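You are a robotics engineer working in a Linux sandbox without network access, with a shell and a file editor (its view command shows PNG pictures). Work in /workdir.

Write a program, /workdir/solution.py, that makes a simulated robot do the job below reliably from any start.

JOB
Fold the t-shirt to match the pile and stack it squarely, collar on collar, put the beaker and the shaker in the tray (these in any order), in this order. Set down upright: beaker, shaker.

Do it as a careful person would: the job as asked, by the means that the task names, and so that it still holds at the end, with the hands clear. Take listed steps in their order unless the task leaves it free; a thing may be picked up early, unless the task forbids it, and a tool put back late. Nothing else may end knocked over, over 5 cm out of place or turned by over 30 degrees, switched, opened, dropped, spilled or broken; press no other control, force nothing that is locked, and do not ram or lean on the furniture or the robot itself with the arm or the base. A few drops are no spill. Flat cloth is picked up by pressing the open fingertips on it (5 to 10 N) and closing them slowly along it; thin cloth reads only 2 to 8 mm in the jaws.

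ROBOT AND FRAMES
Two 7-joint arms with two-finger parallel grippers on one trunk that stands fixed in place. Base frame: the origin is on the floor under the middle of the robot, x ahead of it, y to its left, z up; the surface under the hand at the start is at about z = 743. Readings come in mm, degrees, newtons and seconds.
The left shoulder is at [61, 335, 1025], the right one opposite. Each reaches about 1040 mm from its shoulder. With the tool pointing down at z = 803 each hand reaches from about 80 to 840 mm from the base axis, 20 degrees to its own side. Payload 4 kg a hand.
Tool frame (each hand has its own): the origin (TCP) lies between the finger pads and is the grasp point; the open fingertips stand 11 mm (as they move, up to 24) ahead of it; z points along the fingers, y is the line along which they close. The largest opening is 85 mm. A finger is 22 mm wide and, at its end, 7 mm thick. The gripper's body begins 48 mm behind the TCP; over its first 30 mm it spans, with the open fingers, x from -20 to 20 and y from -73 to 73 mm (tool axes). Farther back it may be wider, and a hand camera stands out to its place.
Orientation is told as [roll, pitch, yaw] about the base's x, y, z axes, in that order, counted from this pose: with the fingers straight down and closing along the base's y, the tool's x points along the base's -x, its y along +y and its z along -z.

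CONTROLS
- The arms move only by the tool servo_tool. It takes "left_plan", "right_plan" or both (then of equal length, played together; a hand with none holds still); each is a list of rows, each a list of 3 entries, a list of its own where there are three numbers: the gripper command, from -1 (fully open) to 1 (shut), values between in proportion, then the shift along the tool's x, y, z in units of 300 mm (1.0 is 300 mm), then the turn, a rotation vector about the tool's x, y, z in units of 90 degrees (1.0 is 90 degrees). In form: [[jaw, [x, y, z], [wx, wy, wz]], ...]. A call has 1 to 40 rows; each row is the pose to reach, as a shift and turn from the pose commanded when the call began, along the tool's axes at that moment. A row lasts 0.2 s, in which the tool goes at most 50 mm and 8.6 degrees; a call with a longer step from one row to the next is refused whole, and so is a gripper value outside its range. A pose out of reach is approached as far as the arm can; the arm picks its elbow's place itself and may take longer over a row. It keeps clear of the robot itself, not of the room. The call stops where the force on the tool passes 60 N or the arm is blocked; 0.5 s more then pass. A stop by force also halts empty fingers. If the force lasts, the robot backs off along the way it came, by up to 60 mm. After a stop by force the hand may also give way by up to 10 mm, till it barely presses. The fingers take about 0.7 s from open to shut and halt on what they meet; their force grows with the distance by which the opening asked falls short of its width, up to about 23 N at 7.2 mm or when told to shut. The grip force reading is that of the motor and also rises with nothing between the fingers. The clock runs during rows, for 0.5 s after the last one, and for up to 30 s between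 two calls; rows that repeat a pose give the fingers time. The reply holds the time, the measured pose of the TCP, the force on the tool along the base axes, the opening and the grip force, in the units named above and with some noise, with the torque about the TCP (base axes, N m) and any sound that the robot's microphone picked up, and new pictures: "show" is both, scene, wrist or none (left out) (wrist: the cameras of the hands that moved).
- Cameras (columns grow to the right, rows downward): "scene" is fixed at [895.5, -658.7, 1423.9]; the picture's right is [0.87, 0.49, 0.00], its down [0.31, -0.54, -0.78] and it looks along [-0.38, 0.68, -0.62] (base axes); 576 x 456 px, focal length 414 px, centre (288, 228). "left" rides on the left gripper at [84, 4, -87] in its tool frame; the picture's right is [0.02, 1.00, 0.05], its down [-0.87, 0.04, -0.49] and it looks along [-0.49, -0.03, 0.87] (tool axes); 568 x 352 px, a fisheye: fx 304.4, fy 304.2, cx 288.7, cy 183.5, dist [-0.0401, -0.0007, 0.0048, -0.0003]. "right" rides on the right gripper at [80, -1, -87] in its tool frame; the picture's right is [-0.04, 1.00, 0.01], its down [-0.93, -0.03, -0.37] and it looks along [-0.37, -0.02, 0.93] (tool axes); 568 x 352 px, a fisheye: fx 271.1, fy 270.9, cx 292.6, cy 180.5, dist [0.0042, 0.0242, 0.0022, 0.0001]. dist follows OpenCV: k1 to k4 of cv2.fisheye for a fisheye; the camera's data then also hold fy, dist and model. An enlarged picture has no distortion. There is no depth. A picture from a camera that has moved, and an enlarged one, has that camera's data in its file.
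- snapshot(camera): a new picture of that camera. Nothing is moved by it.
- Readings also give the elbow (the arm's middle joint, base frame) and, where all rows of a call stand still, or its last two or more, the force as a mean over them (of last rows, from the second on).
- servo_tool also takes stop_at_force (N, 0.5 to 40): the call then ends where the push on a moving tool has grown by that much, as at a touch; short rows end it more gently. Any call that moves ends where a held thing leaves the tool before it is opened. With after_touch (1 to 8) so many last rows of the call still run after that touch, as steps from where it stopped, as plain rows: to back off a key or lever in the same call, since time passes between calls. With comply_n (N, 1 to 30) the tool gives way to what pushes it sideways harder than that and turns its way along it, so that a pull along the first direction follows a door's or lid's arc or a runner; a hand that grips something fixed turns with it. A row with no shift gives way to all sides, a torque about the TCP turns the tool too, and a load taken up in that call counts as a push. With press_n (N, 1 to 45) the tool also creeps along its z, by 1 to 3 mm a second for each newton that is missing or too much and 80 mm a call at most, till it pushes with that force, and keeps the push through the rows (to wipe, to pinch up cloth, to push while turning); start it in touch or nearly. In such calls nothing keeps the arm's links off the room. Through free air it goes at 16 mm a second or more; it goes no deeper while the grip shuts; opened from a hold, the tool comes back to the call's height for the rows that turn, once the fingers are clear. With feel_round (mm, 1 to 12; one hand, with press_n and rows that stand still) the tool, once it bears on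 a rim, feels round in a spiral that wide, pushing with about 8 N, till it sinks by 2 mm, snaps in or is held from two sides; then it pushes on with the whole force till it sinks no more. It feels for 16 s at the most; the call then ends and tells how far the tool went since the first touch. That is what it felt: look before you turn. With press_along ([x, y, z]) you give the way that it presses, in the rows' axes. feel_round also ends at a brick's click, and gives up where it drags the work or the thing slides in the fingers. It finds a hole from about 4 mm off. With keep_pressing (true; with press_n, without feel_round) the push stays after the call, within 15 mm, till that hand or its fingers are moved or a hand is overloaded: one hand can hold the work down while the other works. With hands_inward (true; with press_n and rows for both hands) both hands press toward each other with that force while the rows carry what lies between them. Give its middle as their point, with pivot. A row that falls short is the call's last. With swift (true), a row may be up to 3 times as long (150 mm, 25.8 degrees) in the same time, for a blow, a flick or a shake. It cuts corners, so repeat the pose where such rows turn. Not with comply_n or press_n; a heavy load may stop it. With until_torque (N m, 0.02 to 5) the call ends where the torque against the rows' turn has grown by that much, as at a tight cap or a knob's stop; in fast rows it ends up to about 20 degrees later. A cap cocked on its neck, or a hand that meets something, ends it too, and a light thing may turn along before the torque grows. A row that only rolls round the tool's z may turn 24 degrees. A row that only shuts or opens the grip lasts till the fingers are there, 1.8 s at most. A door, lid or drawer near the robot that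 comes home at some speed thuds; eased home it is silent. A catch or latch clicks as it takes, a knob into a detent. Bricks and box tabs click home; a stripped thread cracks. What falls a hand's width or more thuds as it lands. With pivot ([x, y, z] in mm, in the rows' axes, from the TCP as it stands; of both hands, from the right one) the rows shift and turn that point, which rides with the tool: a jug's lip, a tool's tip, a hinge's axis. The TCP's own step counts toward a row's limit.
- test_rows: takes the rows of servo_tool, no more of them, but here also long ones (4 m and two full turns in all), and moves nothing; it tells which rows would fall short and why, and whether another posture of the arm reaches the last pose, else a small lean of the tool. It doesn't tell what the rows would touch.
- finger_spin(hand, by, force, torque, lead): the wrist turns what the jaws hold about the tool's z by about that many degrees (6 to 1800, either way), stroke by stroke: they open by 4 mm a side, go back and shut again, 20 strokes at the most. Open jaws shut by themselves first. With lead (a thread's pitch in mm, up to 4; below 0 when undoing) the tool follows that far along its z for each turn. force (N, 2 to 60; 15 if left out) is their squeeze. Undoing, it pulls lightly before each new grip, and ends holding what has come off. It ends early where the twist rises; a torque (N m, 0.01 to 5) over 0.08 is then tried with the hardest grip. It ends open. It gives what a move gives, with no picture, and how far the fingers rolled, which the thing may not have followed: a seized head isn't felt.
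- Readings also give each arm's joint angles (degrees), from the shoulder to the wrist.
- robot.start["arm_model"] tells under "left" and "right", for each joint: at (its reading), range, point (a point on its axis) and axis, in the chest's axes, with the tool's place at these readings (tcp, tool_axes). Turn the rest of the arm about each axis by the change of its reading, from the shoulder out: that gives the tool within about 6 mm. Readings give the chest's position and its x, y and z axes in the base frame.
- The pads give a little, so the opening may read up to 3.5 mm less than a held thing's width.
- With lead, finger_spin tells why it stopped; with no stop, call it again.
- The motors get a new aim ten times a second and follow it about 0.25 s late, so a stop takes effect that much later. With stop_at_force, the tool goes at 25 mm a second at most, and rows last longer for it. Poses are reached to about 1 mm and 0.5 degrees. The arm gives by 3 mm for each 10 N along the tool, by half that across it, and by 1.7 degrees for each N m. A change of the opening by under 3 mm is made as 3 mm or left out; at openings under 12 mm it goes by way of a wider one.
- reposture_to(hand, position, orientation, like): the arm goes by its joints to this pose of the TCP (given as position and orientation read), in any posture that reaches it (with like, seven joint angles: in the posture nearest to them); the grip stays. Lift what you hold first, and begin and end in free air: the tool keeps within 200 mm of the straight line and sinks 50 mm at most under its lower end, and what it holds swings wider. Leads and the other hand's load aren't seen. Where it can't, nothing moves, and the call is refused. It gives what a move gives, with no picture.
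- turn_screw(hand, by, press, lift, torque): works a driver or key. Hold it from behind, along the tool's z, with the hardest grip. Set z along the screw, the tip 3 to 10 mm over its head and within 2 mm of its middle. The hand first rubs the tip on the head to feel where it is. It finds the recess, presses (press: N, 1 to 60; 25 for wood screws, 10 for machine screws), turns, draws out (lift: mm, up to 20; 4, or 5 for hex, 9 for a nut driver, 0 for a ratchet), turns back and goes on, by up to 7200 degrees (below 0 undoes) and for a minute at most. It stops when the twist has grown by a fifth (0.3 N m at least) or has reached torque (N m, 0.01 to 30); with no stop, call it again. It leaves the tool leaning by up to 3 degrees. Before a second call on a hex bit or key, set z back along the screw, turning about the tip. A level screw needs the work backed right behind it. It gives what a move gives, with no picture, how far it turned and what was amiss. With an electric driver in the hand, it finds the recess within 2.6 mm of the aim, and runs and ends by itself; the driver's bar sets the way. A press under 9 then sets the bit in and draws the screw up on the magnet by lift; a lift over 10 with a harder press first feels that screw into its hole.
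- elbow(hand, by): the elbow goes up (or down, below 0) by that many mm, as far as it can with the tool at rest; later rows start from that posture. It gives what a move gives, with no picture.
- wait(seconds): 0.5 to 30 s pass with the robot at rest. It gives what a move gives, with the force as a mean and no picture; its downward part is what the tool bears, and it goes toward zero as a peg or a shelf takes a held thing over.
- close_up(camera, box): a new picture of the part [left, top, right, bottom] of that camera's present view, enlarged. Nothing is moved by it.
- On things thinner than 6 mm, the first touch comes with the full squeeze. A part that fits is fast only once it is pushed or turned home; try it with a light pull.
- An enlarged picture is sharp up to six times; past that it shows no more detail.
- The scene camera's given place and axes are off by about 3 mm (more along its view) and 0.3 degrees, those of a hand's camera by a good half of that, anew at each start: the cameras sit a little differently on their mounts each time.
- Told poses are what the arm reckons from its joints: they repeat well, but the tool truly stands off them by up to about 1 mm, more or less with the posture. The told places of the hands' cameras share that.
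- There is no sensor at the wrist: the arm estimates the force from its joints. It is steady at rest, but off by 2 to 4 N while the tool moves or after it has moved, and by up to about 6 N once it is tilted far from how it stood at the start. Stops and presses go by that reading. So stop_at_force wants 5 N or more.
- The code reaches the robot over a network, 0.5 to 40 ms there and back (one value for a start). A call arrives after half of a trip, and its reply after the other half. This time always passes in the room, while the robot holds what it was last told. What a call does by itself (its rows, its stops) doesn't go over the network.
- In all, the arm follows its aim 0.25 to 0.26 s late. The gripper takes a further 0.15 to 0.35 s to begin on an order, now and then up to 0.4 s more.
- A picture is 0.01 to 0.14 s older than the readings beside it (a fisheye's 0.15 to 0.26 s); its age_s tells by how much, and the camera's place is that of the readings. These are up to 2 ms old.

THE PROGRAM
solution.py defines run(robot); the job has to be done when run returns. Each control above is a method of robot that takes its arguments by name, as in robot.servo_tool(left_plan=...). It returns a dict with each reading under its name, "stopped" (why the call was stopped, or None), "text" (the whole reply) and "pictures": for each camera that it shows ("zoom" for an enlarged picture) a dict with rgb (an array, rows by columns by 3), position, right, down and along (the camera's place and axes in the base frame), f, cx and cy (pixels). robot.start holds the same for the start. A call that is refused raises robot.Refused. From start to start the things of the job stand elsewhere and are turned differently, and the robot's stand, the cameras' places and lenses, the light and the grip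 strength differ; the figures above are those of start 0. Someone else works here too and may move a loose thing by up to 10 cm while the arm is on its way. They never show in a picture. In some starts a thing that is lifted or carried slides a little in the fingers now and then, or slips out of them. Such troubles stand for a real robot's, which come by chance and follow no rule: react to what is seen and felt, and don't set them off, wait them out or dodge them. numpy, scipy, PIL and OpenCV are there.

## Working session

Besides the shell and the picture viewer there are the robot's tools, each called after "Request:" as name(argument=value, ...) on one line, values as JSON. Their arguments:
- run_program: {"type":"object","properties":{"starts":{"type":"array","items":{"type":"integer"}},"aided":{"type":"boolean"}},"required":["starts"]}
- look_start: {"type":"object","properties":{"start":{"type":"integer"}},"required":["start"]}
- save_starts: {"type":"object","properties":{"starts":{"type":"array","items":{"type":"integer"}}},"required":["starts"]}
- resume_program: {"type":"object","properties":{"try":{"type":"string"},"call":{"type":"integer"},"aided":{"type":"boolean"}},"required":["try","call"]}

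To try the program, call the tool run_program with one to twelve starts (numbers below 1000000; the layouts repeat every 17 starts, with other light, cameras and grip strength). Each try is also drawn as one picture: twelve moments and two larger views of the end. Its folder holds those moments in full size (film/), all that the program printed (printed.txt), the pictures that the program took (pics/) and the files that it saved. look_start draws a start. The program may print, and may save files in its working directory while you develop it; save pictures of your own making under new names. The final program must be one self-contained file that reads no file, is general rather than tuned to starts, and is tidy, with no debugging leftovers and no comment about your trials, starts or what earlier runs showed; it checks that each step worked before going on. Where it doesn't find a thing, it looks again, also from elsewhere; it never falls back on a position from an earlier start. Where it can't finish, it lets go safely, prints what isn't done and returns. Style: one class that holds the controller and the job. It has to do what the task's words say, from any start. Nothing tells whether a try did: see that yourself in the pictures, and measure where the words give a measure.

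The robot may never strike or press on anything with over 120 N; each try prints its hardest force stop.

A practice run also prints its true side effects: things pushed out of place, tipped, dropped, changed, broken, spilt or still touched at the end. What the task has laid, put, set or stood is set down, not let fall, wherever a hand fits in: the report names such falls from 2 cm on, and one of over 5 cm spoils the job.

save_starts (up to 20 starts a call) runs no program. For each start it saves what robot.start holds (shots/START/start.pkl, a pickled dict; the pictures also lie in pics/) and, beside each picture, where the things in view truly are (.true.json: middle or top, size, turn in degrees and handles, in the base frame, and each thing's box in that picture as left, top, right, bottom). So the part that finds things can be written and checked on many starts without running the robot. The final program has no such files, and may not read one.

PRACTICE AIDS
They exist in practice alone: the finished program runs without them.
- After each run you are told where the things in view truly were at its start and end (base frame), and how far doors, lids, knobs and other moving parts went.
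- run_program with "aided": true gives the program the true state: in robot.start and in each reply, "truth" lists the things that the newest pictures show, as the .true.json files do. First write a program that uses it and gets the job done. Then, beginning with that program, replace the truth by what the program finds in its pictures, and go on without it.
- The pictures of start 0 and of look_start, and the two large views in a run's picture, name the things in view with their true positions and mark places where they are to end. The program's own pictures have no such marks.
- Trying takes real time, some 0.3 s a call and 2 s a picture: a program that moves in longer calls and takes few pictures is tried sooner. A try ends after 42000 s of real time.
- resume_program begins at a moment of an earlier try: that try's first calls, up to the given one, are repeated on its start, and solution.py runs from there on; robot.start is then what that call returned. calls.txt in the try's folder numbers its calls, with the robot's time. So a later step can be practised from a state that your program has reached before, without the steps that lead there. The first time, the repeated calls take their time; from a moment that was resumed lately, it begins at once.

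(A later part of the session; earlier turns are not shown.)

```bash
cd /workdir && cat src/20_motion.py src/50_cloth.py
```

```text
class Job:
    """The controller of both arms and the steps of the job."""

    def __init__(self, robot):
        self.robot = robot
        self.reading = robot.start
        self.table_z, self.settled = TABLE_GUESS, True
        self.at = {hand: self.measured_pose(hand) for hand in HANDS}
        chest = np.array(robot.start["chest position"])
        model = robot.start["arm_model"]
        self.shoulder = {hand: chest + [*model[hand]["point"][0][:2], 0] for hand in HANDS}
        joints = np.array(model["left"]["point"])
        self.upper_arm = distance(joints[1], joints[3])
        self.forearm = distance(joints[3], joints[5])
        self.hand_length = distance(joints[5], model["left"]["tcp"]) + TIP
        self.mount = {}
        for hand in HANDS:
            (tcp, axes), camera = self.measured_frame(hand), robot.start["pictures"][hand]
            self.mount[hand] = {key: axes.T @ camera[key] for key in ("right", "down", "along")}
            self.mount[hand]["position"] = axes.T @ (camera["position"] - tcp)
        self.table = (np.abs(GRID[..., 0] - 620) < 180) & (np.abs(GRID[..., 1]) < 400)
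        self.origin, self.ahead, self.along = np.array([250.0, 0.0]), heading(0), heading(90)
        self.ends = self.pile = self.pile_height = None
        self.foldings, self.stacked, self.chance = 0, False, np.random.default_rng(0)
        self.places, self.cups, self.radii = {}, {}, dict.fromkeys(CUPS, 27.0)

    # ------------------------------------------------------------------ motion

    def measured_frame(self, hand):
        """The TCP and the tool's axes as last read."""
        turn = Rotation.from_euler("xyz", self.reading[hand + "_orientation"], degrees=True)
        return np.array(self.reading[hand + "_position"], float), turn.as_matrix() * [-1, 1, -1]

    def measured_pose(self, hand):
        tcp, axes = self.measured_frame(hand)
        turn, lean, roll = Rotation.from_matrix(axes * [1, -1, -1]).as_euler("ZYX", degrees=True)
        return np.array([*(tcp + TIP * axes[:, 2]), turn, -lean, roll, self.gap(hand)])

    def gap(self, hand):
        return self.reading[hand + "_finger_gap"]

    def force(self, hand):
        return np.array(self.reading[hand + "_force"], float)

    def azimuth(self, hand, xy):
        return bearing(np.subtract(xy[:2], self.shoulder[hand][:2]))

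    def joints_for(self, hand, at):
        """Joint angles of the elbow-up posture for poses, and how far they are from full stretch."""
        axes = tool_axes(at)
        x, y, z = (at[..., :3] - self.hand_length * axes[..., 2] - self.shoulder[hand]).T
        span, a, b = np.sqrt(x * x + y * y + z * z), self.upper_arm, self.forearm
        bend = np.arccos(np.clip((span ** 2 - a * a - b * b) / (2 * a * b), -1, 1))
        rise = np.arccos(np.clip((span ** 2 + a * a - b * b) / (2 * a * span), -1, 1))
        swing, pitch = np.arctan2(y, x), np.arccos(z / span) - rise
        forearm = Rotation.from_euler("ZY", np.stack([swing, pitch + bend], -1))
        local = forearm.inv().as_matrix() @ (axes * [-1, -1, 1])
        twist = np.arctan2(local[..., 1, 2], local[..., 0, 2])
        spin = np.arctan2(local[..., 2, 1], -local[..., 2, 0])
        flex = np.arccos(np.clip(local[..., 2, 2], -1, 1))
        over = (flex < np.pi / 4) & (np.abs(twist) > np.pi / 2)
        twist, spin = (SIDE[hand] * wrap(angle + np.pi * over, 2 * np.pi) for angle in (twist, spin))
        joints = [-SIDE[hand] * swing, pitch, 0 * bend, bend, twist, np.where(over, -flex, flex), spin]
        return np.degrees(joints), a + b - span

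    def ease(self, hand, at):
        """Least margin of poses to the arm's limits, in degrees or the like; below 0: out of reach."""
        joints, slack = self.joints_for(hand, at)
        return np.min([(slack - 12) / 3, 141 - joints[3], 125 - abs(joints[4]), 113 - joints[5],
                       165 - abs(joints[6])], axis=0)

    def arm_balls(self, hand, poses):
        """The centres of the balls that enclose an arm, for each of several poses."""
        axes, (swing, pitch) = tool_axes(poses), np.radians(self.joints_for(hand, poses)[0][:2])
        upper = [np.sin(pitch) * np.cos(swing), -SIDE[hand] * np.sin(pitch) * np.sin(swing), np.cos(pitch)]
        *arm, elbow = (self.shoulder[hand] + share * self.upper_arm * np.transpose(upper)
                       for share in (0.52, 0.66, 0.8, 1))
        wrist, body = (poses[:, :3] - back * axes[..., 2] for back in (self.hand_length, 70))
        camera = poses[:, :3] + axes @ (self.mount[hand]["position"] - [0, 0, TIP + 10])
        return np.stack([*arm, *np.linspace(elbow, wrist, 5), *np.linspace(wrist, body, 5)[1:], camera], 1)

    def steer(self, hand, path, obstacles, least_lean, tilt):
        """Cost and poses of leading pinched cloth along rows of x, y, height, edge and side.

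        Edge is the bearing of the held edge, and side goes from 1 to -1 where the cloth is turned
        over. The hand closes about across that edge, turns with it so as not to twist it, leans as
        little and as steadily as it can and keeps clear of the other arm's balls. At first its fingers
        are tipped along their closing line toward the tilt, a level vector in degrees.
        """
        turns, leans = np.mgrid[-160:161:10, least_lean:76:7.5].reshape(2, -1)
        turns += 10 * round(self.azimuth(hand, path[0]) / 10) + wrap(path[0, 3], 10)
        poses = np.zeros((len(path), len(turns), 7))
        poses[..., :3], poses[..., TURN], poses[..., LEAN] = path[:, None, :3], turns, leans
        poses[..., ROLL] = np.outer(np.maximum(1 - np.arange(len(path)) / 4, 0), tilt @ heading(turns + 90))
        poses[..., :2] += (heading(turns) * np.minimum(leans / 4, 5)).T
        poses[..., Z] += self.table_z + 11 * np.sin(np.radians(leans))
        ease = np.array([self.ease(hand, row) for row in poses])
        for row, margins, balls in zip(poses, ease, obstacles):
            apart = (cdist(self.arm_balls(hand, row).reshape(-1, 3), balls) - ARM_RADII).min(1)
            margins[:] = np.minimum(margins, (apart.reshape(len(row), -1) - ARM_RADII).min(1) / 8)
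        weight = np.r_[1, np.full(len(path) - 2, 1 / len(path)), 1][:, None]
        strain = weight * (leans * (1 + (leans > 50)) / 2 + np.abs(turns - turns.mean()) / 30)
        strain += np.maximum(4 - ease, 0) * np.where(ease < 1, 400, 1)
        steps = ((turns - turns[:, None]) ** 2 + (leans - leans[:, None]) ** 2) / 200
        nearby = np.argsort(steps, axis=1)[:, :21]
        step_costs, plans = np.take_along_axis(steps, nearby, 1), []
        askews = wrap(turns - path[0, 3], 180)
        first_costs = strain[0] + askews ** 2 / 60
        for first in np.argsort(first_costs - leans / 3)[:70]:
            wanted = turns[first] + path[:, 3:4] - path[0, 3] + askews[first] * (path[:, 4:] - 1)
            costs = strain + weight * ((turns - wanted) ** 2 + (leans - leans[first]) ** 2) / 60
            costs[1:] += weight[1:] * np.maximum(leans[first] - leans, 0) / 2.5
            totals = [np.where(np.arange(len(turns)) == first, first_costs, np.inf)]
            for cost in costs[1:]:
                totals.append(cost + (totals[-1][nearby] + step_costs).min(1))
            plans.append(totals)
        totals = min(plans, key=lambda totals: totals[-1].min())
        states = [totals[-1].argmin()]
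        for total in totals[-2::-1]:
            states.append(nearby[states[-1]][(total[nearby[states[-1]]] + step_costs[states[-1]]).argmin()])
        best = poses[np.arange(len(path)), states[::-1]]
        best[1:-1, TURN:GAP] = (best[:-2] + 2 * best[1:-1] + best[2:])[:, TURN:GAP] / 4
        best[:, :2] = path[:, :2] + heading(best[:, TURN]).T * min(best[0, LEAN] / 4, 5)  # held by the pads' lower corner
        return totals[-1].min(), best

    def steer_hands(self, choices, tilt=(0, 0)):
        """The poses for the cheapest of several choices of a path per hand, or None."""
        plans = []
        for choice, least_lean in product(choices, (0, 22.5, 37.5)):
            for order in permutations(choice):
                other, count = OTHER[order[0]], len(choice[order[0]])
                spots = choice[other][:, :3] + [0, 0, self.table_z + 90] if other in choice else np.zeros((count, 3))
                obstacles, total, poses = np.repeat(spots[:, None], len(ARM_RADII), 1), 0, {}
                for hand, lean in zip(order, (least_lean, 0)):
                    cost, poses[hand] = self.steer(hand, choice[hand], obstacles, lean, tilt)
                    obstacles, total = self.arm_balls(hand, poses[hand]), total + cost
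                if total < 1000:
                    plans.append((total + 20 * max(10 - self.room_above(poses), 0), poses))
        return min(plans, key=lambda plan: plan[0])[1] if plans else None

    def room_above(self, poses):
        """The least gap between the arms as they come down to their first poses and rise from their last."""
        if len(poses) < 2:
            return np.inf
        balls = [self.arm_balls(hand, np.array([changed(path[end], up=60) for end in (0, -1)]))
                 for hand, path in poses.items()]
        return min((cdist(a, b) - ARM_RADII - ARM_RADII[:, None]).min() for a, b in zip(*balls))

    def move(self, speed=240.0, spin=42.0, **options):
        """Lead the hands through lists of poses (left=..., right=...), in step with each other.

        Other options go to servo_tool. Returns why the move was stopped, or None.
        """
        paths = {hand: np.vstack([self.at[hand], options.pop(hand)])
                 for hand in HANDS if hand in options}
        rows = {hand: [] for hand in paths}
        for leg in range(max(len(path) for path in paths.values()) - 1):
            ends = {hand: path[np.minimum([leg, leg + 1], len(path) - 1)]
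                    for hand, path in paths.items()}
            seconds = 0.1
            for first, last in ends.values():
                turn, lean, roll = np.abs(last - first)[TURN:GAP]
                angle = np.hypot(turn + roll, lean)
                way = distance(first[:3], last[:3]) + TIP * np.radians(angle)
                seconds = max(seconds, way / speed, angle / spin)
            count = int(np.ceil(seconds / 0.2 - 1e-6))
            for hand, (first, last) in ends.items():
                rows[hand] += list(np.linspace(first, last, count + 1)[1:])
        if speed > 245 or spin > 42:
            options["swift"] = True
        while any(rows.values()):
            count = min(self.rows_in_one_call(hand, poses) for hand, poses in rows.items())
            stopped = self.play({hand: poses[:count] for hand, poses in rows.items()}, **options)
            if stopped or not all(self.arrived(hand, poses[count - 1]) for hand, poses in rows.items()):
                return stopped
            rows = {hand: poses[count:] for hand, poses in rows.items()}
        return None

    def rows_in_one_call(self, hand, poses):
        turned = np.abs(np.array(poses[:40]) - self.at[hand])[:, TURN:GAP].sum(1)
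        return int(np.argmax(turned > 170)) if turned.max() > 170 else len(turned)

    def play(self, rows, **options):
        """One call of servo_tool through the given poses."""
        for hand, poses in rows.items():
            axes = tool_axes(self.at[hand])
            tcp = self.at[hand][:3] - TIP * axes[:, 2]
            plan = []
            for at in poses:
                goal = tool_axes(at)
                shift = axes.T @ (at[:3] - TIP * goal[:, 2] - tcp)
                turn = Rotation.from_matrix(axes.T @ goal).as_rotvec(degrees=True)
                jaw = float(np.clip(1 - 2 * at[GAP] / OPEN, -1, 1))
                plan.append([jaw, (shift / 300).tolist(), (turn / 90).tolist()])
            options[hand + "_plan"] = plan
        self.reading = self.robot.servo_tool(**options)
        stopped = self.reading["stopped"]
        if not stopped and options.get("swift") and any(
                distance(self.measured_pose(hand)[:3], poses[-1][:3]) > 6 for hand, poses in rows.items()):
            self.rest()  # a stretched arm overshoots for a moment
        for hand, poses in rows.items():
            self.note_pose(hand, poses[-1])
        return stopped

    def note_pose(self, hand, asked):
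        """Take the measured pose as the hand's own, with the opening that was asked for."""
        at, self.settled = self.measured_pose(hand), False
        self.at[hand] = changed(at, turn=asked[TURN] + wrap(at[TURN] - asked[TURN]), gap=asked[GAP])

    def arrived(self, hand, goal):
        miss = self.at[hand] - goal
        return np.linalg.norm(miss[:3]) < 8 and np.abs(miss[TURN:GAP]).max() < 4

    def reposture(self, hand, goal):
        """Go to a pose by the joints, into the elbow-up posture."""
        axes = tool_axes(goal)
        angles = Rotation.from_matrix(axes * [-1, 1, -1]).as_euler("xyz", degrees=True)
        try:
            self.reading = self.robot.reposture_to(
                hand=hand, position=(goal[:3] - TIP * axes[:, 2]).tolist(),
                orientation=angles.tolist(), like=self.joints_for(hand, goal)[0].tolist())
        except self.robot.Refused:
            return False
        self.note_pose(hand, changed(goal, gap=self.at[hand][GAP]))
        return self.arrived(hand, goal)

    def rest(self, seconds=0.5):
        self.reading = self.robot.wait(seconds=seconds)
        self.settled = True

    def within_reach(self, hand, at, most_lean=90):
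        """The pose with its lean changed no more than the arm needs, or None."""
        for lean in sorted(range(0, most_lean + 1, 5), key=lambda lean: abs(lean - at[LEAN])):
            if self.ease(hand, changed(at, lean=lean)) > 2:
                return changed(at, lean=lean)
        return None

    def travel(self, clear=150.0, **goals):
        """Bring empty hands to poses, keeping that far above the table on the way."""
        paths = {hand: np.array([self.above(hand, self.at[hand], clear), self.above(hand, goal, clear), goal])
                 for hand, goal in goals.items()}
        needed = [any(self.at[hand][Z] < path[0][Z] - 5 for hand, path in paths.items()),
                  any(path[2][Z] < path[1][Z] for path in paths.values()), True]
        self.move(speed=450, spin=110, **{hand: path[needed] for hand, path in paths.items()})
        for attempt in range(3):
            short = {hand: goal for hand, goal in goals.items() if not self.arrived(hand, goal)}
            for hand, goal in short.items():
                if attempt:
                    self.move(**{hand: self.above(hand, self.at[hand], 200)})
                    self.approach(hand, goal)
                self.move(**{hand: [self.above(hand, goal, clear), goal]})
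        for hand, goal in goals.items():
            drift = self.reading[hand + "_joint angles"][0] - self.joints_for(hand, goal)[0][0]
            if abs(drift) > 40 and self.at[hand][Z] > self.table_z + 160:
                self.reposture(hand, goal)
            if not self.arrived(hand, goal):
                raise Trouble(f"the {hand} hand does not get to its place")

    def approach(self, hand, goal):
        """Bring a raised hand over a pose in the elbow-up posture, or beside it if the other arm is in the way."""
        for aside in (0, 120, 240):
            if self.reposture(hand, self.above(hand, changed(goal, goal[:2] + aside * SIDE[hand] * self.along), 170)):
                return

    def above(self, hand, at, height):
        """The pose raised to at least that height, and drawn in if that lies beyond the arm's stretch."""
        at = changed(at, z=max(at[Z], self.table_z + height))
        excess = max(12 - self.joints_for(hand, at)[1], 0)
        return changed(at, at[:2] - 1.2 * excess * heading(self.azimuth(hand, at)))

    def home(self, hand):
        """The pose, out of the way, from which a hand's camera sees its half of the table."""
        return pose(self.spot(90, SIDE[hand] * 330), self.table_z + 520, lean=30, gap=OPEN)

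    def go_home(self, *hands, shift=0):
        goals = {hand: changed(self.home(hand), self.home(hand)[:2] + shift) for hand in hands}
        self.travel(**{hand: self.within_reach(hand, goal) for hand, goal in goals.items()})

    def set_gap(self, gap, *hands):
        self.move(**{hand: changed(self.at[hand], gap=gap) for hand in hands})

    # ------------------------------------------------------------------ handling cloth

    def see_shirt(self, around, radius=350.0, hands=HANDS):
        """The shirt's patch on the table, from above."""
        for _ in range(3):
            self.travel(**{hand: self.overhead(hand, around + 150 * SIDE[hand] * self.along - 60 * self.ahead, 400)
                           for hand in hands})
            views = [self.look(hand, around, radius, level=3) for hand in hands]
            seen = np.any([view["seen"] for view in views], axis=0)
            cloth = seen & np.all([view["cloth"] | ~view["seen"] for view in views], axis=0)
            cloth &= ~morph(self.pile["mask"], cv2.MORPH_DILATE, 12) & (self.on_table(GRID)[..., 1] < self.ends[1])
            parts = blobs(filled(morph(morph(cloth, cv2.MORPH_OPEN, 2), cv2.MORPH_CLOSE, 4)), 6000)
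            if parts:
                self.places["shirt"], around = parts[0], middle(parts[0])
                if len(hands) == 1 or seen[morph(parts[0], cv2.MORPH_DILATE, 6)].all():
                    break
            radius += 100
        if not parts:
            raise Trouble("the shirt was not found")
        return {"mask": parts[0], "outline": outline(parts[0]), "views": views,
                "printed": morph(hull(parts[0]), cv2.MORPH_ERODE, 6) & ~cloth}

    def lane(self):
        """Where the free part of the table begins and ends, along the table."""
        return self.on_table(GRID[self.places["pile"] | self.places["tray"]])[:, 1].max() + 20, self.ends[1]

    def margin(self):
        """How far from the table's edge the shirt is laid, so that the arms have room at its near end."""
        return max(28, 335 - self.spot(0, 100)[0])

    def pinch(self, gap, **poses):
        """Press the open fingertips on the cloth and close them; tells whether every hand got hold."""
        for hand in sorted(poses, key=lambda hand: -poses[hand][X]):
            self.approach(hand, poses[hand])
        self.travel(60, **{hand: self.above(hand, changed(at, gap=gap, up=60), 0) for hand, at in poses.items()})
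        for gap, push in ((gap, 8), (gap + 14, 11)):
            empty = {hand: changed(at, gap=gap, up=7) for hand, at in poses.items() if not self.holds(hand)}
            if empty:
                self.move(speed=110, **{hand: [changed(at, up=25)] * (0 if self.at[hand][GAP] else 4) + [at]
                                        for hand, at in empty.items()})
                down = -unit(sum(tool_axes(at)[2] for at in empty.values()))
                self.play({hand: [changed(self.at[hand], gap=gap * share) for share in (1, 1, 1, 1, 0.5, 0)]
                           for hand in empty}, press_n=push, press_along=down.tolist())
            for hand in empty:
                self.at[hand][Z] -= 0.65 * push  # the arm's give
        return self.holds(*poses)

    def holds(self, *hands):
        return all(self.at[hand][GAP] == 0 and self.gap(hand) > 0.5 for hand in hands)

    def let_go(self, rise=2.0, **strokes):
        """Open the fingers and stroke off over the edge that they held, in an arch that high, which lays it flat.

        They open in two stages as they set off, so that the rear finger keeps the edge from falling back.
        """
        self.set_gap(22, *strokes)
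        paths = {}
        for hand, stroke in strokes.items():
            first, *arch, high = (self.reaching(hand, changed(self.at[hand], self.at[hand][:2] + share * stroke, up=up, gap=45))
                                  for share, up in ((0.2, rise), (0.6, rise), (1, rise / 2), (1, rise + 55)))
            paths[hand] = [changed(first, gap=22), first, *arch, self.above(hand, high, 0)]
        self.move(speed=150, **paths)

    def reaching(self, hand, at):
        """The pose with its fingers tipped away from the shoulder as far as the arm's stretch demands."""
        way = heading(self.azimuth(hand, at) - at[TURN])
        for _ in range(10):
            if self.joints_for(hand, at)[1] < 12:
                at = at + [0, 0, 1.4 * abs(way[1]), 0, *(3 * way), 0]
        return at

    def follow(self, poses):
        """Lead the hands that hold the cloth through their poses; bring it back if it slips or catches."""
        done, last = 0, min(len(path) for path in poses.values()) - 1
        for skip in range(1, 4):
            stopped = self.move(740, 125, **{hand: path[min(done + skip, last):] for hand, path in poses.items()})
            misses = sum(np.linalg.norm(path[:, :3] - self.at[hand][:3], axis=1) for hand, path in poses.items())
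            if misses[-1] < 25:
                return
            done += misses[done:].argmin()
            if stopped or not self.holds(*poses):
                break
        self.move(740, 125, **{hand: [changed(at, up=10) for at in path[done::-1]] for hand, path in poses.items()})
        self.let_go(**dict.fromkeys(poses, 0))
        raise Trouble("the cloth slipped or caught")

    def carry_cloth(self, poses, stroke, gap=PINCH, rise=2.0, spread=0.0):
        """Pinch the cloth at the first poses, lead it through the others and stroke off, onward and apart."""
        if poses is None:
            raise Trouble("the hands cannot make that move with the cloth")
        if not self.pinch(gap, **{hand: path[0] for hand, path in poses.items()}):
            self.let_go(**dict.fromkeys(poses, 0))
            raise Trouble("the fingers missed the cloth")
        self.follow(poses)
        between = np.mean([path[-1, :2] for path in poses.values()], axis=0)
        self.let_go(rise, **{hand: stroke + spread * unit(path[-1, :2] - between) for hand, path in poses.items()})

    def swings(self, grips, facings, stations, final_facings):
        """Choices for carrying two places of an edge through stations of middle, height, bearing and width.

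        The facings are the edge's outward normals at those places, at the start and at the end.
        """
        line = bearing(grips[0] - grips[1]), distance(*grips)
        stations = [(np.mean(grips, axis=0), up, *line) for up in (0, 30)] + stations
        keys, choices = np.array([[*place, *rest] for place, *rest in stations]), []
        for order in permutations(HANDS):
            angles = wrap(keys[:, 3] - 90 * SIDE[order[0]])
            if np.abs(angles).max() > 120:
                continue
            rows, choice = subdivided(np.c_[keys[:, :3], angles, keys[:, 4]], 45), {}
            arm, progress = heading(rows[:, 3] + 90).T * rows[:, 4:] / 2, np.linspace(0, 1, len(rows))
            for hand, *ends in zip(order, facings, final_facings):
                slants = np.array([bearing(facing) for facing in ends]) - angles[[0, -1]]
                side = np.sign(np.prod(np.cos(np.radians(slants))))
                choice[hand] = np.c_[rows[:, :2] + SIDE[hand] * arm, rows[:, 2],
                                     rows[:, 3] + 90 + np.interp(progress, [0.1, 0.7], wrap(slants, 180)),
                                     np.interp(progress, [0.1, 0.9], [1, side])]
            choices.append(choice)
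        return choices
```

```bash
cd /workdir && cat src/55_spread.py src/30_survey.py
```

```text
    # ------------------------------------------------------------------ spreading the shirt

    def spread(self):
        """Work the shirt till it lies flat on its front, with its collar toward the robot.

        The last lay is one by the shoulders, as only that draws out both layers of the hem.
        """
        around, held, lays = middle(self.places["shirt"]), [], []
        for _ in range(18):
            shirt = self.see_shirt(around)
            match = match_shirt(shirt["mask"])
            if lays[-1:] != ["hem"] and self.lies_ready(shirt, match, len(lays)):
                return shirt, match
            try:
                around = None if lays[-3:] == ["hem"] * 3 else self.lay_flat(shirt, match, lays)
                if around is None:
                    (around, held), lays = self.draw_out(shirt, match, held), []
            except Trouble as trouble:
                self.report(trouble)
                around = middle(shirt["mask"])
        raise Trouble("the shirt would not lie flat")

    def lies_ready(self, shirt, match, lays):
        """Whether the shirt lies on its front in the place for folding; each lay so far allows its sleeves more."""
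        neck, angle = match["neck"], match["angle"]
        missing = sample(clearance_map(shirt["mask"]), neck + turned(EDGE, angle))
        extra = cKDTree(np.vstack([EDGE, FABRIC])).query(turned(shirt["outline"] - neck, -angle))[0]
        allowed = np.interp(np.abs(EDGE[:, 1]), (80, 150, 200), (16, 20 + 2 * lays, min(30 + 8 * lays, 62)))
        return ((missing < allowed).all() and extra.max() < 24 + 2 * lays and not self.face_up(shirt, match)
                and abs(wrap(angle - bearing(self.ahead))) < 14
                and 2 < self.on_table(shirt["outline"])[:, 0].min() < self.margin() + 57)

    def face_up(self, shirt, match):
        """Whether the print shows where the chest lies."""
        return sample(shirt["printed"], match["fabric"][ON_CHEST]).mean() > 0.28

    def free_point(self, shirt, match, wishes, side):
        """The first of several points of the shirt's edge, on one side, that lies free on the table, or None."""
        points = (edge_point(shirt, match, np.multiply(wish, (1, side))) for wish in wishes)
        return next((point for point in points if point and sample(clearance_map(~self.table), point[1]) > 8), None)

    def lay_flat(self, shirt, match, lays):
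        """Lift the shirt by its shoulders or its hem and lay it out; adds that to the lays and returns where, or None.

        The hem is preferred while the neck is turned over, and after two lays by the shoulders. If the arms
        cannot bring the shirt onto its front at once, it is laid another way for a second go.
        """
        down = (-1) ** (round(match["folds"][len(EDGE):][ON_CHEST].mean()) + self.face_up(shirt, match))
        holds = [("shoulders", np.outer([1, 0.85, 0.7], SHOULDER), -15, 65),
                 ("hem", HEM - [(0, 30), (0, 55)], 35, 25)]
        if match["shows"][ON_NECK].mean() < 0.4 and lays[-2:] != ["hem"] * 2 or lays[-2:] == ["shoulders"] * 2:
            holds.reverse()
        for name, wishes, onward, apart in holds:
            points = [self.free_point(shirt, match, wishes, side) for side in (1, -1)]
            if None in points:
                continue
            for turn, mirror in ((0, down), (90, down), (90, -down), (0, -down), (180, down), (180, -down)):
                poses, around, trail = self.plan_lay(match, points, bearing(self.ahead) + turn, mirror)
                if poses:
                    lays.append(name)
                    self.carry_cloth(poses, -onward * trail, spread=apart)
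                    return around
        return None

    def plan_lay(self, match, points, angle, mirror):
        """Poses that lift the shirt by two points of its edge and lay it with its hem toward a bearing.

        Also gives the shirt's new middle and the way that it trails from the hands.
        """
        keys, places, normals = map(np.array, zip(*points))
        flat = turned(np.vstack([EDGE[keys] - (BITE + PINCH / 2) * EDGE_NORMALS[keys], EDGE]) * [1, mirror], angle)
        beyond, along = self.on_table(flat).T
        flat += (self.margin() - beyond.min()) * self.ahead
        flat += max(self.lane()[0] + 20 - along.min(), -along.mean()) * self.along
        end, line = flat[:2].mean(0), flat[0] - flat[1]
        trail = unit(left_of(line)) * np.sign((flat.mean(0) - end) @ left_of(line))
        length, width = ((flat - end) @ trail).max(), np.linalg.norm(line) - 2
        start = end + (length + 50) * trail
        stations = [((match["fabric"].mean(0) + start) / 2, 0.75 * length, bearing(places[0] - places[1]), width),
                    (start, length + 40, bearing(line), width), (end, 6, bearing(line), width)]
        facings = turned(EDGE_NORMALS[keys] * [1, mirror], angle)
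        return self.steer_hands(self.swings(places - BITE * normals, normals, stations, facings)), flat.mean(0), trail

    def choose_tip(self, shirt, match, shunned):
        """A corner of the shirt that lies free, or else a tip of its outline away from the shunned places."""
        barred = ~self.table | (clearance_map(self.places["pile"] | self.places["tray"]) < 25)
        border = shirt["outline"][sample(clearance_map(barred), shirt["outline"]) > 12]
        bulk = sample(cv2.GaussianBlur(np.float32(shirt["mask"]), (0, 0), 30 / CELL), border)
        merit = np.linalg.norm(border - middle(shirt["mask"]) + self.chance.normal(0, 15, 2), axis=1) - 600 * bulk
        for place in shunned:
            merit -= 300 * (np.linalg.norm(border - place, axis=1) < 150)
        for wish in (CUFF - 12, HEM - (0, 16)):
            for corner in filter(None, (self.free_point(shirt, match, [wish], side) for side in (1, -1))):
                merit += 600 * (np.linalg.norm(border - corner[1], axis=1) < 25)
        return border[merit.argmax()]

    def bite_at(self, shirt, tip):
        """Where to pinch a tip of the outline, and the bearing of the edge there."""
        inward = unit(middle(shirt["mask"] & (np.linalg.norm(GRID - tip, axis=-1) < 35)) - tip)
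        return tip + 1.4 * BITE * inward, bearing(inward) + 90

    def draw_out(self, shirt, match, shunned):
        """Hang the shirt from a tip and trail it along the table, which brings out its farthest corner.

        Returns where it then lies, and places not to hang it from next: they may hold two layers together.
        """
        first, last = self.lane()
        end = min(last - 70, max(first + 60, -230) + 720)
        start, end = self.spot(200, max(first + 60, end - 720)), self.spot(200, end)
        grip, edge = self.bite_at(shirt, self.choose_tip(shirt, match, shunned))
        across = edge + wrap(bearing(self.ahead) - edge, 180)
        path = resample([(*grip, 0, edge, 1), (*grip, 60, edge, 1), (*(middle(shirt["mask"]) + start) / 2, 450, across, 1),
                         (*start, 530, across, 1), (*end, 20, across, 1)], 45)
        self.go_home("right")
        poses = self.steer_hands([{"left": path}])
        if poses is None or not self.pinch(PINCH + 4, left=poses["left"][0]):
            self.let_go(left=0)
            return middle(shirt["mask"]), [grip]
        self.follow(poses)
        around = self.open_out(end)
        return around, [self.at[hand][:2] for hand in HANDS[:1 + len(shunned) % 2]]

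    def open_out(self, held):
        """Take the trailing corner with the right hand too, stretch the shirt and lay it out; returns where."""
        shirt = self.see_shirt(held - 280 * self.along, hands=["right"])
        tail = shirt["outline"][np.linalg.norm(shirt["outline"] - held, axis=1).argmax()]
        grip, edge = self.bite_at(shirt, tail)
        poses = self.steer_hands([{"right": np.array([(*grip, up, edge, 1) for up in (0, 30, 60)])}])
        if distance(grip, held) < 280 or not poses or not self.pinch(PINCH + 4, right=poses["right"][0]):
            self.let_go(left=50 * self.along, right=0)
            return middle(shirt["mask"])
        centre, width = max(self.lane()[0] + 330, 0), distance(grip, held) - 25

        def pair(beyond, height):
            return {hand: self.within_reach(hand, pose(self.spot(beyond, centre + SIDE[hand] * width / 2),
                                                       self.table_z + height, bearing(self.ahead), height / 12))
                    for hand in HANDS}

        self.move(spin=70, **{hand: [changed(self.at[hand], up=45), at] for hand, at in pair(300, 420).items()})
        slack_pull = self.force("right") - self.force("left")
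        for _ in range(6):
            width += 20
            self.move(**pair(300, 420))
            pull = (self.force("right") - self.force("left") - slack_pull)[:2] @ self.along / 2
            if pull > 2.5 or width > distance(HEM, CUFF * (1, -1)) - 25 or not self.holds(*HANDS):
                break
        width -= 10
        stations = [pair(520, 400), pair(310, 205), pair(100, 7)]
        self.move(spin=70, **{hand: [station[hand] for station in stations] for hand in HANDS})
        if not self.arrived("left", stations[-1]["left"]):
            self.move(**stations[-1])
        self.let_go(**{hand: 45 * SIDE[hand] * self.along for hand in HANDS})
        return self.spot(230, centre)

    # ------------------------------------------------------------------ looking

    def look(self, hand, around=None, radius=0.0, level=0.0):
        """A view of the table by a hand's camera; enlarged if a place and its radius are given."""
        if not self.settled:
            self.rest()
        if around is None:
            picture = self.robot.snapshot(camera=hand)["pictures"][hand]
        else:
            ring = [[*(around + radius * heading(a)), self.table_z] for a in range(0, 360, 30)]
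            camera = self.hand_camera(hand)
            columns, rows = project(camera, np.array(ring))
            height, width = camera["rgb"].shape[:2]
            left, right = np.clip([columns.min(), columns.max()], [40, 100], [width - 100, width - 40])
            top, bottom = np.clip([rows.min(), rows.max()], [0, 60], [height - 60, height])
            box = [int(left), int(top), int(right), int(bottom)]
            picture = self.robot.close_up(camera=hand, box=box)["pictures"]["zoom"]
        tcp, axes = self.measured_frame(hand)
        hidden = np.zeros(picture["rgb"].shape[:2], np.uint8)
        for box in gripper_boxes(self.gap(hand)):
            pixels = np.stack(project(picture, tcp + box @ axes.T), -1)
            cv2.fillConvexPoly(hidden, cv2.convexHull(np.clip(pixels, -9999, 9999).astype(np.int32)), 1)
        hidden = cv2.dilate(hidden, np.ones((int(picture["f"] / 22),) * 2, np.uint8))
        return sort_colours(table_view(picture, self.table_z + level, hidden), self.table)

    def hand_camera(self, hand):
        """The data of a hand's camera at the hand's present pose."""
        tcp, axes = self.measured_frame(hand)
        camera = dict(self.robot.start["pictures"][hand])
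        camera.update({key: axes @ vector for key, vector in self.mount[hand].items()})
        camera["position"] += tcp
        return camera

    def on_table(self, points):
        """Distance beyond the table's near edge and place along it, growing to the left."""
        return (np.asarray(points)[..., :2] - self.origin) @ np.array([self.ahead, self.along]).T

    def spot(self, beyond, along):
        return self.origin + beyond * self.ahead + along * self.along

    def survey(self):
        """Find the table, its height and the things on it."""
        for hand in HANDS:
            self.reposture(hand, changed(self.home(hand), up=-60))
        self.go_home(*HANDS)
        views = [self.look(hand) for hand in HANDS]
        self.find_table(views)
        self.feel_table(views)
        self.go_home(*HANDS)
        self.find_table([self.look(hand) for hand in HANDS])
        self.take_stock()
        self.pile_height = self.feel(middle(self.places["pile"]), 75) - self.table_z
        self.find_pile()

    def find_table(self, views):
        """Fit the near edge and the ends of the table top."""
        left = GRID[..., 1] > 0
        bright = np.where(left, *[view["seen"] & (view["rgb"][..., 0] > 0.55) for view in views])
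        parts = blobs(morph(bright, cv2.MORPH_OPEN, 8), 1e5)
        if not parts:
            raise Trouble("the table was not found")
        top = max(parts, key=lambda part: (part & self.table).sum())
        columns = np.flatnonzero(top.any(0))
        edge = to_points(np.stack([top[:, columns].argmax(0), columns], -1))
        fits = []
        for angle in np.arange(-30, 30, 0.25):
            offsets = np.sort(edge @ heading(angle))
            counts = np.searchsorted(offsets, offsets + 8) - np.arange(len(offsets))
            fits.append((counts.max(), angle, offsets[counts.argmax()] + 4))
        _, angle, offset = max(fits)
        self.ahead = heading(angle)
        self.along = left_of(self.ahead)
        self.origin = np.array([offset / self.ahead[0], 0.0])
        beyond, along = np.moveaxis(self.on_table(GRID), -1, 0)
        self.ends = np.percentile(along[blobs(top & (beyond < 560), 0)[0]], [0.1, 99.9])
        self.table = (beyond > 0) & (beyond < DEPTH + 100) & (along > self.ends[0]) & (along < self.ends[1])

    def feel(self, place, height):
        """Lower the right fingertips from a height onto a place; returns where they touch."""
        above = self.within_reach("right", pose(place, self.table_z + height, self.azimuth("right", place)))
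        self.travel(right=above)
        self.rest()
        if not self.move(right=changed(above, up=-65), speed=12, stop_at_force=7):
            raise Trouble("no surface was felt")
        return self.at["right"][Z]

    def feel_table(self, views):
        """Touch a bare place of the table to learn its height."""
        room = clearance_map(~(self.table & views[0]["pale"] & views[1]["pale"]))
        room[np.linalg.norm(GRID - self.shoulder["right"][:2], axis=-1) > 690] = 0
        self.table_z = self.feel(to_points(np.unravel_index(room.argmax(), MAP_SHAPE)), 30)

    def take_stock(self):
        """Find the shirt, the pile, the tray and the two cups from above, from several places if need be."""
        sights = {}
        for shift in (0, 150 * self.ahead - 120 * self.along, 150 * self.ahead + 120 * self.along):
            self.go_home(*HANDS, shift=shift)
            for hand in HANDS:
                view = self.look(hand)
                for name, part in self.things_in(view).items():
                    sights.setdefault(name, []).append((view, part))
            by_the_tray = {name for name, place in self.cups.items()
                           if sample(clearance_map(self.places["tray"]), place) < 60}
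            maybe_on_pile = {"shirt"} if self.foldings else set()
            missing = {"shirt", "pile", "tray", *CUPS} - set(sights) - by_the_tray - maybe_on_pile
            if not missing:
                break
        else:
            raise Trouble("not found: " + ", ".join(sorted(missing)))
        self.places = {}
        for name, seen in sights.items():
            if name in CUPS:
                view, part = max(seen, key=lambda sight: sight[1].sum())
                self.cups[name] = raised(view, middle(part), self.table_z, 25)
            else:
                self.places[name] = min(seen, key=lambda sight: distance(sight[0]["eye"][:2], middle(sight[1])))[1]

    def things_in(self, view):
        """The largest patch of each kind of thing in a view."""
        cloth = filled(morph(view["cloth"] & self.table, cv2.MORPH_CLOSE, 4))
        bare = ~cloth & (clearance_map(~self.table) > 14)
        if self.pile and cloth[self.pile["mask"]].mean() > 0.9:
            shade = sample(self.pile["mask"], raised(view, GRID, self.table_z, 1.7 * self.pile_height))
            apart = cloth & (clearance_map(hull(shade | self.pile["mask"])) > 12)
            found = [("pile", self.pile["mask"])] + [("shirt", part) for part in blobs(apart, 8000)]
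        else:
            found = [("pile" if self.is_pile(view, part) else "shirt", part) for part in blobs(cloth, 8000)]
        for part in blobs(filled(morph(view["brown"] & bare, cv2.MORPH_CLOSE, 8)), 150):
            found.append(("tray" if rectangle(outline(part))[3] > 72 else "shaker", part))
        found += [("beaker", part) for part in blobs(filled(morph(view["beaker"] & bare, cv2.MORPH_CLOSE, 8)), 400)]
        return dict(found[::-1])

    def is_pile(self, view, part):
        """The pile is the cloth that lies squarely with its print up, near where it was seen before."""
        if self.pile and distance(middle(part), self.pile["centre"]) > 170:
            return False
        _, _, length, width = rectangle(outline(part))
        printed = morph(hull(part), cv2.MORPH_ERODE, 35) & view["seen"] & ~view["cloth"]
        return hull(part).sum() * CELL ** 2 > 0.82 * length * width and printed.sum() > 0.04 * part.sum()

    def overhead(self, hand, place, height):
        """A pose from which a hand's camera sees a place of the table from above."""
        for drop in np.arange(0, height - 100, 30):
            for lean in (25, 35, 45, 55):
                for turn in (bearing(self.ahead), self.azimuth(hand, place)):
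                    at = pose(place, self.table_z + height - drop, turn, lean, gap=OPEN)
                    at[:2] -= (tool_axes(at) @ (self.mount[hand]["position"] - [0, 0, TIP]))[:2]
                    at[:2] -= heading(turn) * (height - drop) * np.tan(np.radians(max(lean - 35, 0)))
                    if self.ease(hand, at) > 2:
                        return at
        raise Trouble(f"the {hand} camera cannot look down on {np.rint(place)}")

    def see_folded(self, place, level, angle=None):
        """The rectangle and the print of folded shirts near a place, seen from straight above.

        Its axis points to the collar: about along the bearing given, or else away from the print.
        """
        for _ in range(2):
            self.travel(right=self.overhead("right", place, 300))
            view = self.look("right", place, 230, level)
            parts = blobs(filled(morph(view["cloth"], cv2.MORPH_OPEN, 4)), 15000)
            if not parts:
                raise Trouble("the folded shirts were not found")
            part = min(parts, key=lambda part: distance(middle(part), place))
            place, before = middle(part), place
            if distance(place, before) < 40:
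                break
        marks = blobs(morph(morph(hull(part), cv2.MORPH_ERODE, 26) & ~view["cloth"], cv2.MORPH_OPEN, 8), 800)
        if not marks:
            raise Trouble("the print does not show on top")
        if angle is None:
            centre, axis, _, _ = rectangle(outline(part))
            angle = bearing(axis * np.sign((centre - middle(marks[0])) @ axis))
        folded = squared(part | morph(hull(part), cv2.MORPH_ERODE, 8), angle)
        mark = turned(raised(view, to_points(np.argwhere(marks[0])), self.table_z + level, 20), -angle)
        return {**folded, "print": turned([mark[:, 0].max(), mark[:, 1].mean()], angle), "view": view}

    def find_pile(self):
        self.pile = self.see_folded(middle(self.places["pile"]), 0.4 * self.pile_height)
        self.places["pile"] = self.pile["mask"]

    def find_tray(self):
        """The tray's centre, long axis, length and width, seen from close above."""
        guess = middle(self.places["tray"])
        self.travel(right=self.overhead("right", guess, 260))
        view = self.look("right", guess, 220)
        for part in blobs(filled(morph(view["brown"] & self.table, cv2.MORPH_CLOSE, 8)), 4000):
            tray = rectangle(raised(view, outline(part), self.table_z, 14))
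            if tray[3] > 72:
                self.places["tray"] = part
                return tray
        raise Trouble("the tray was not found")
```

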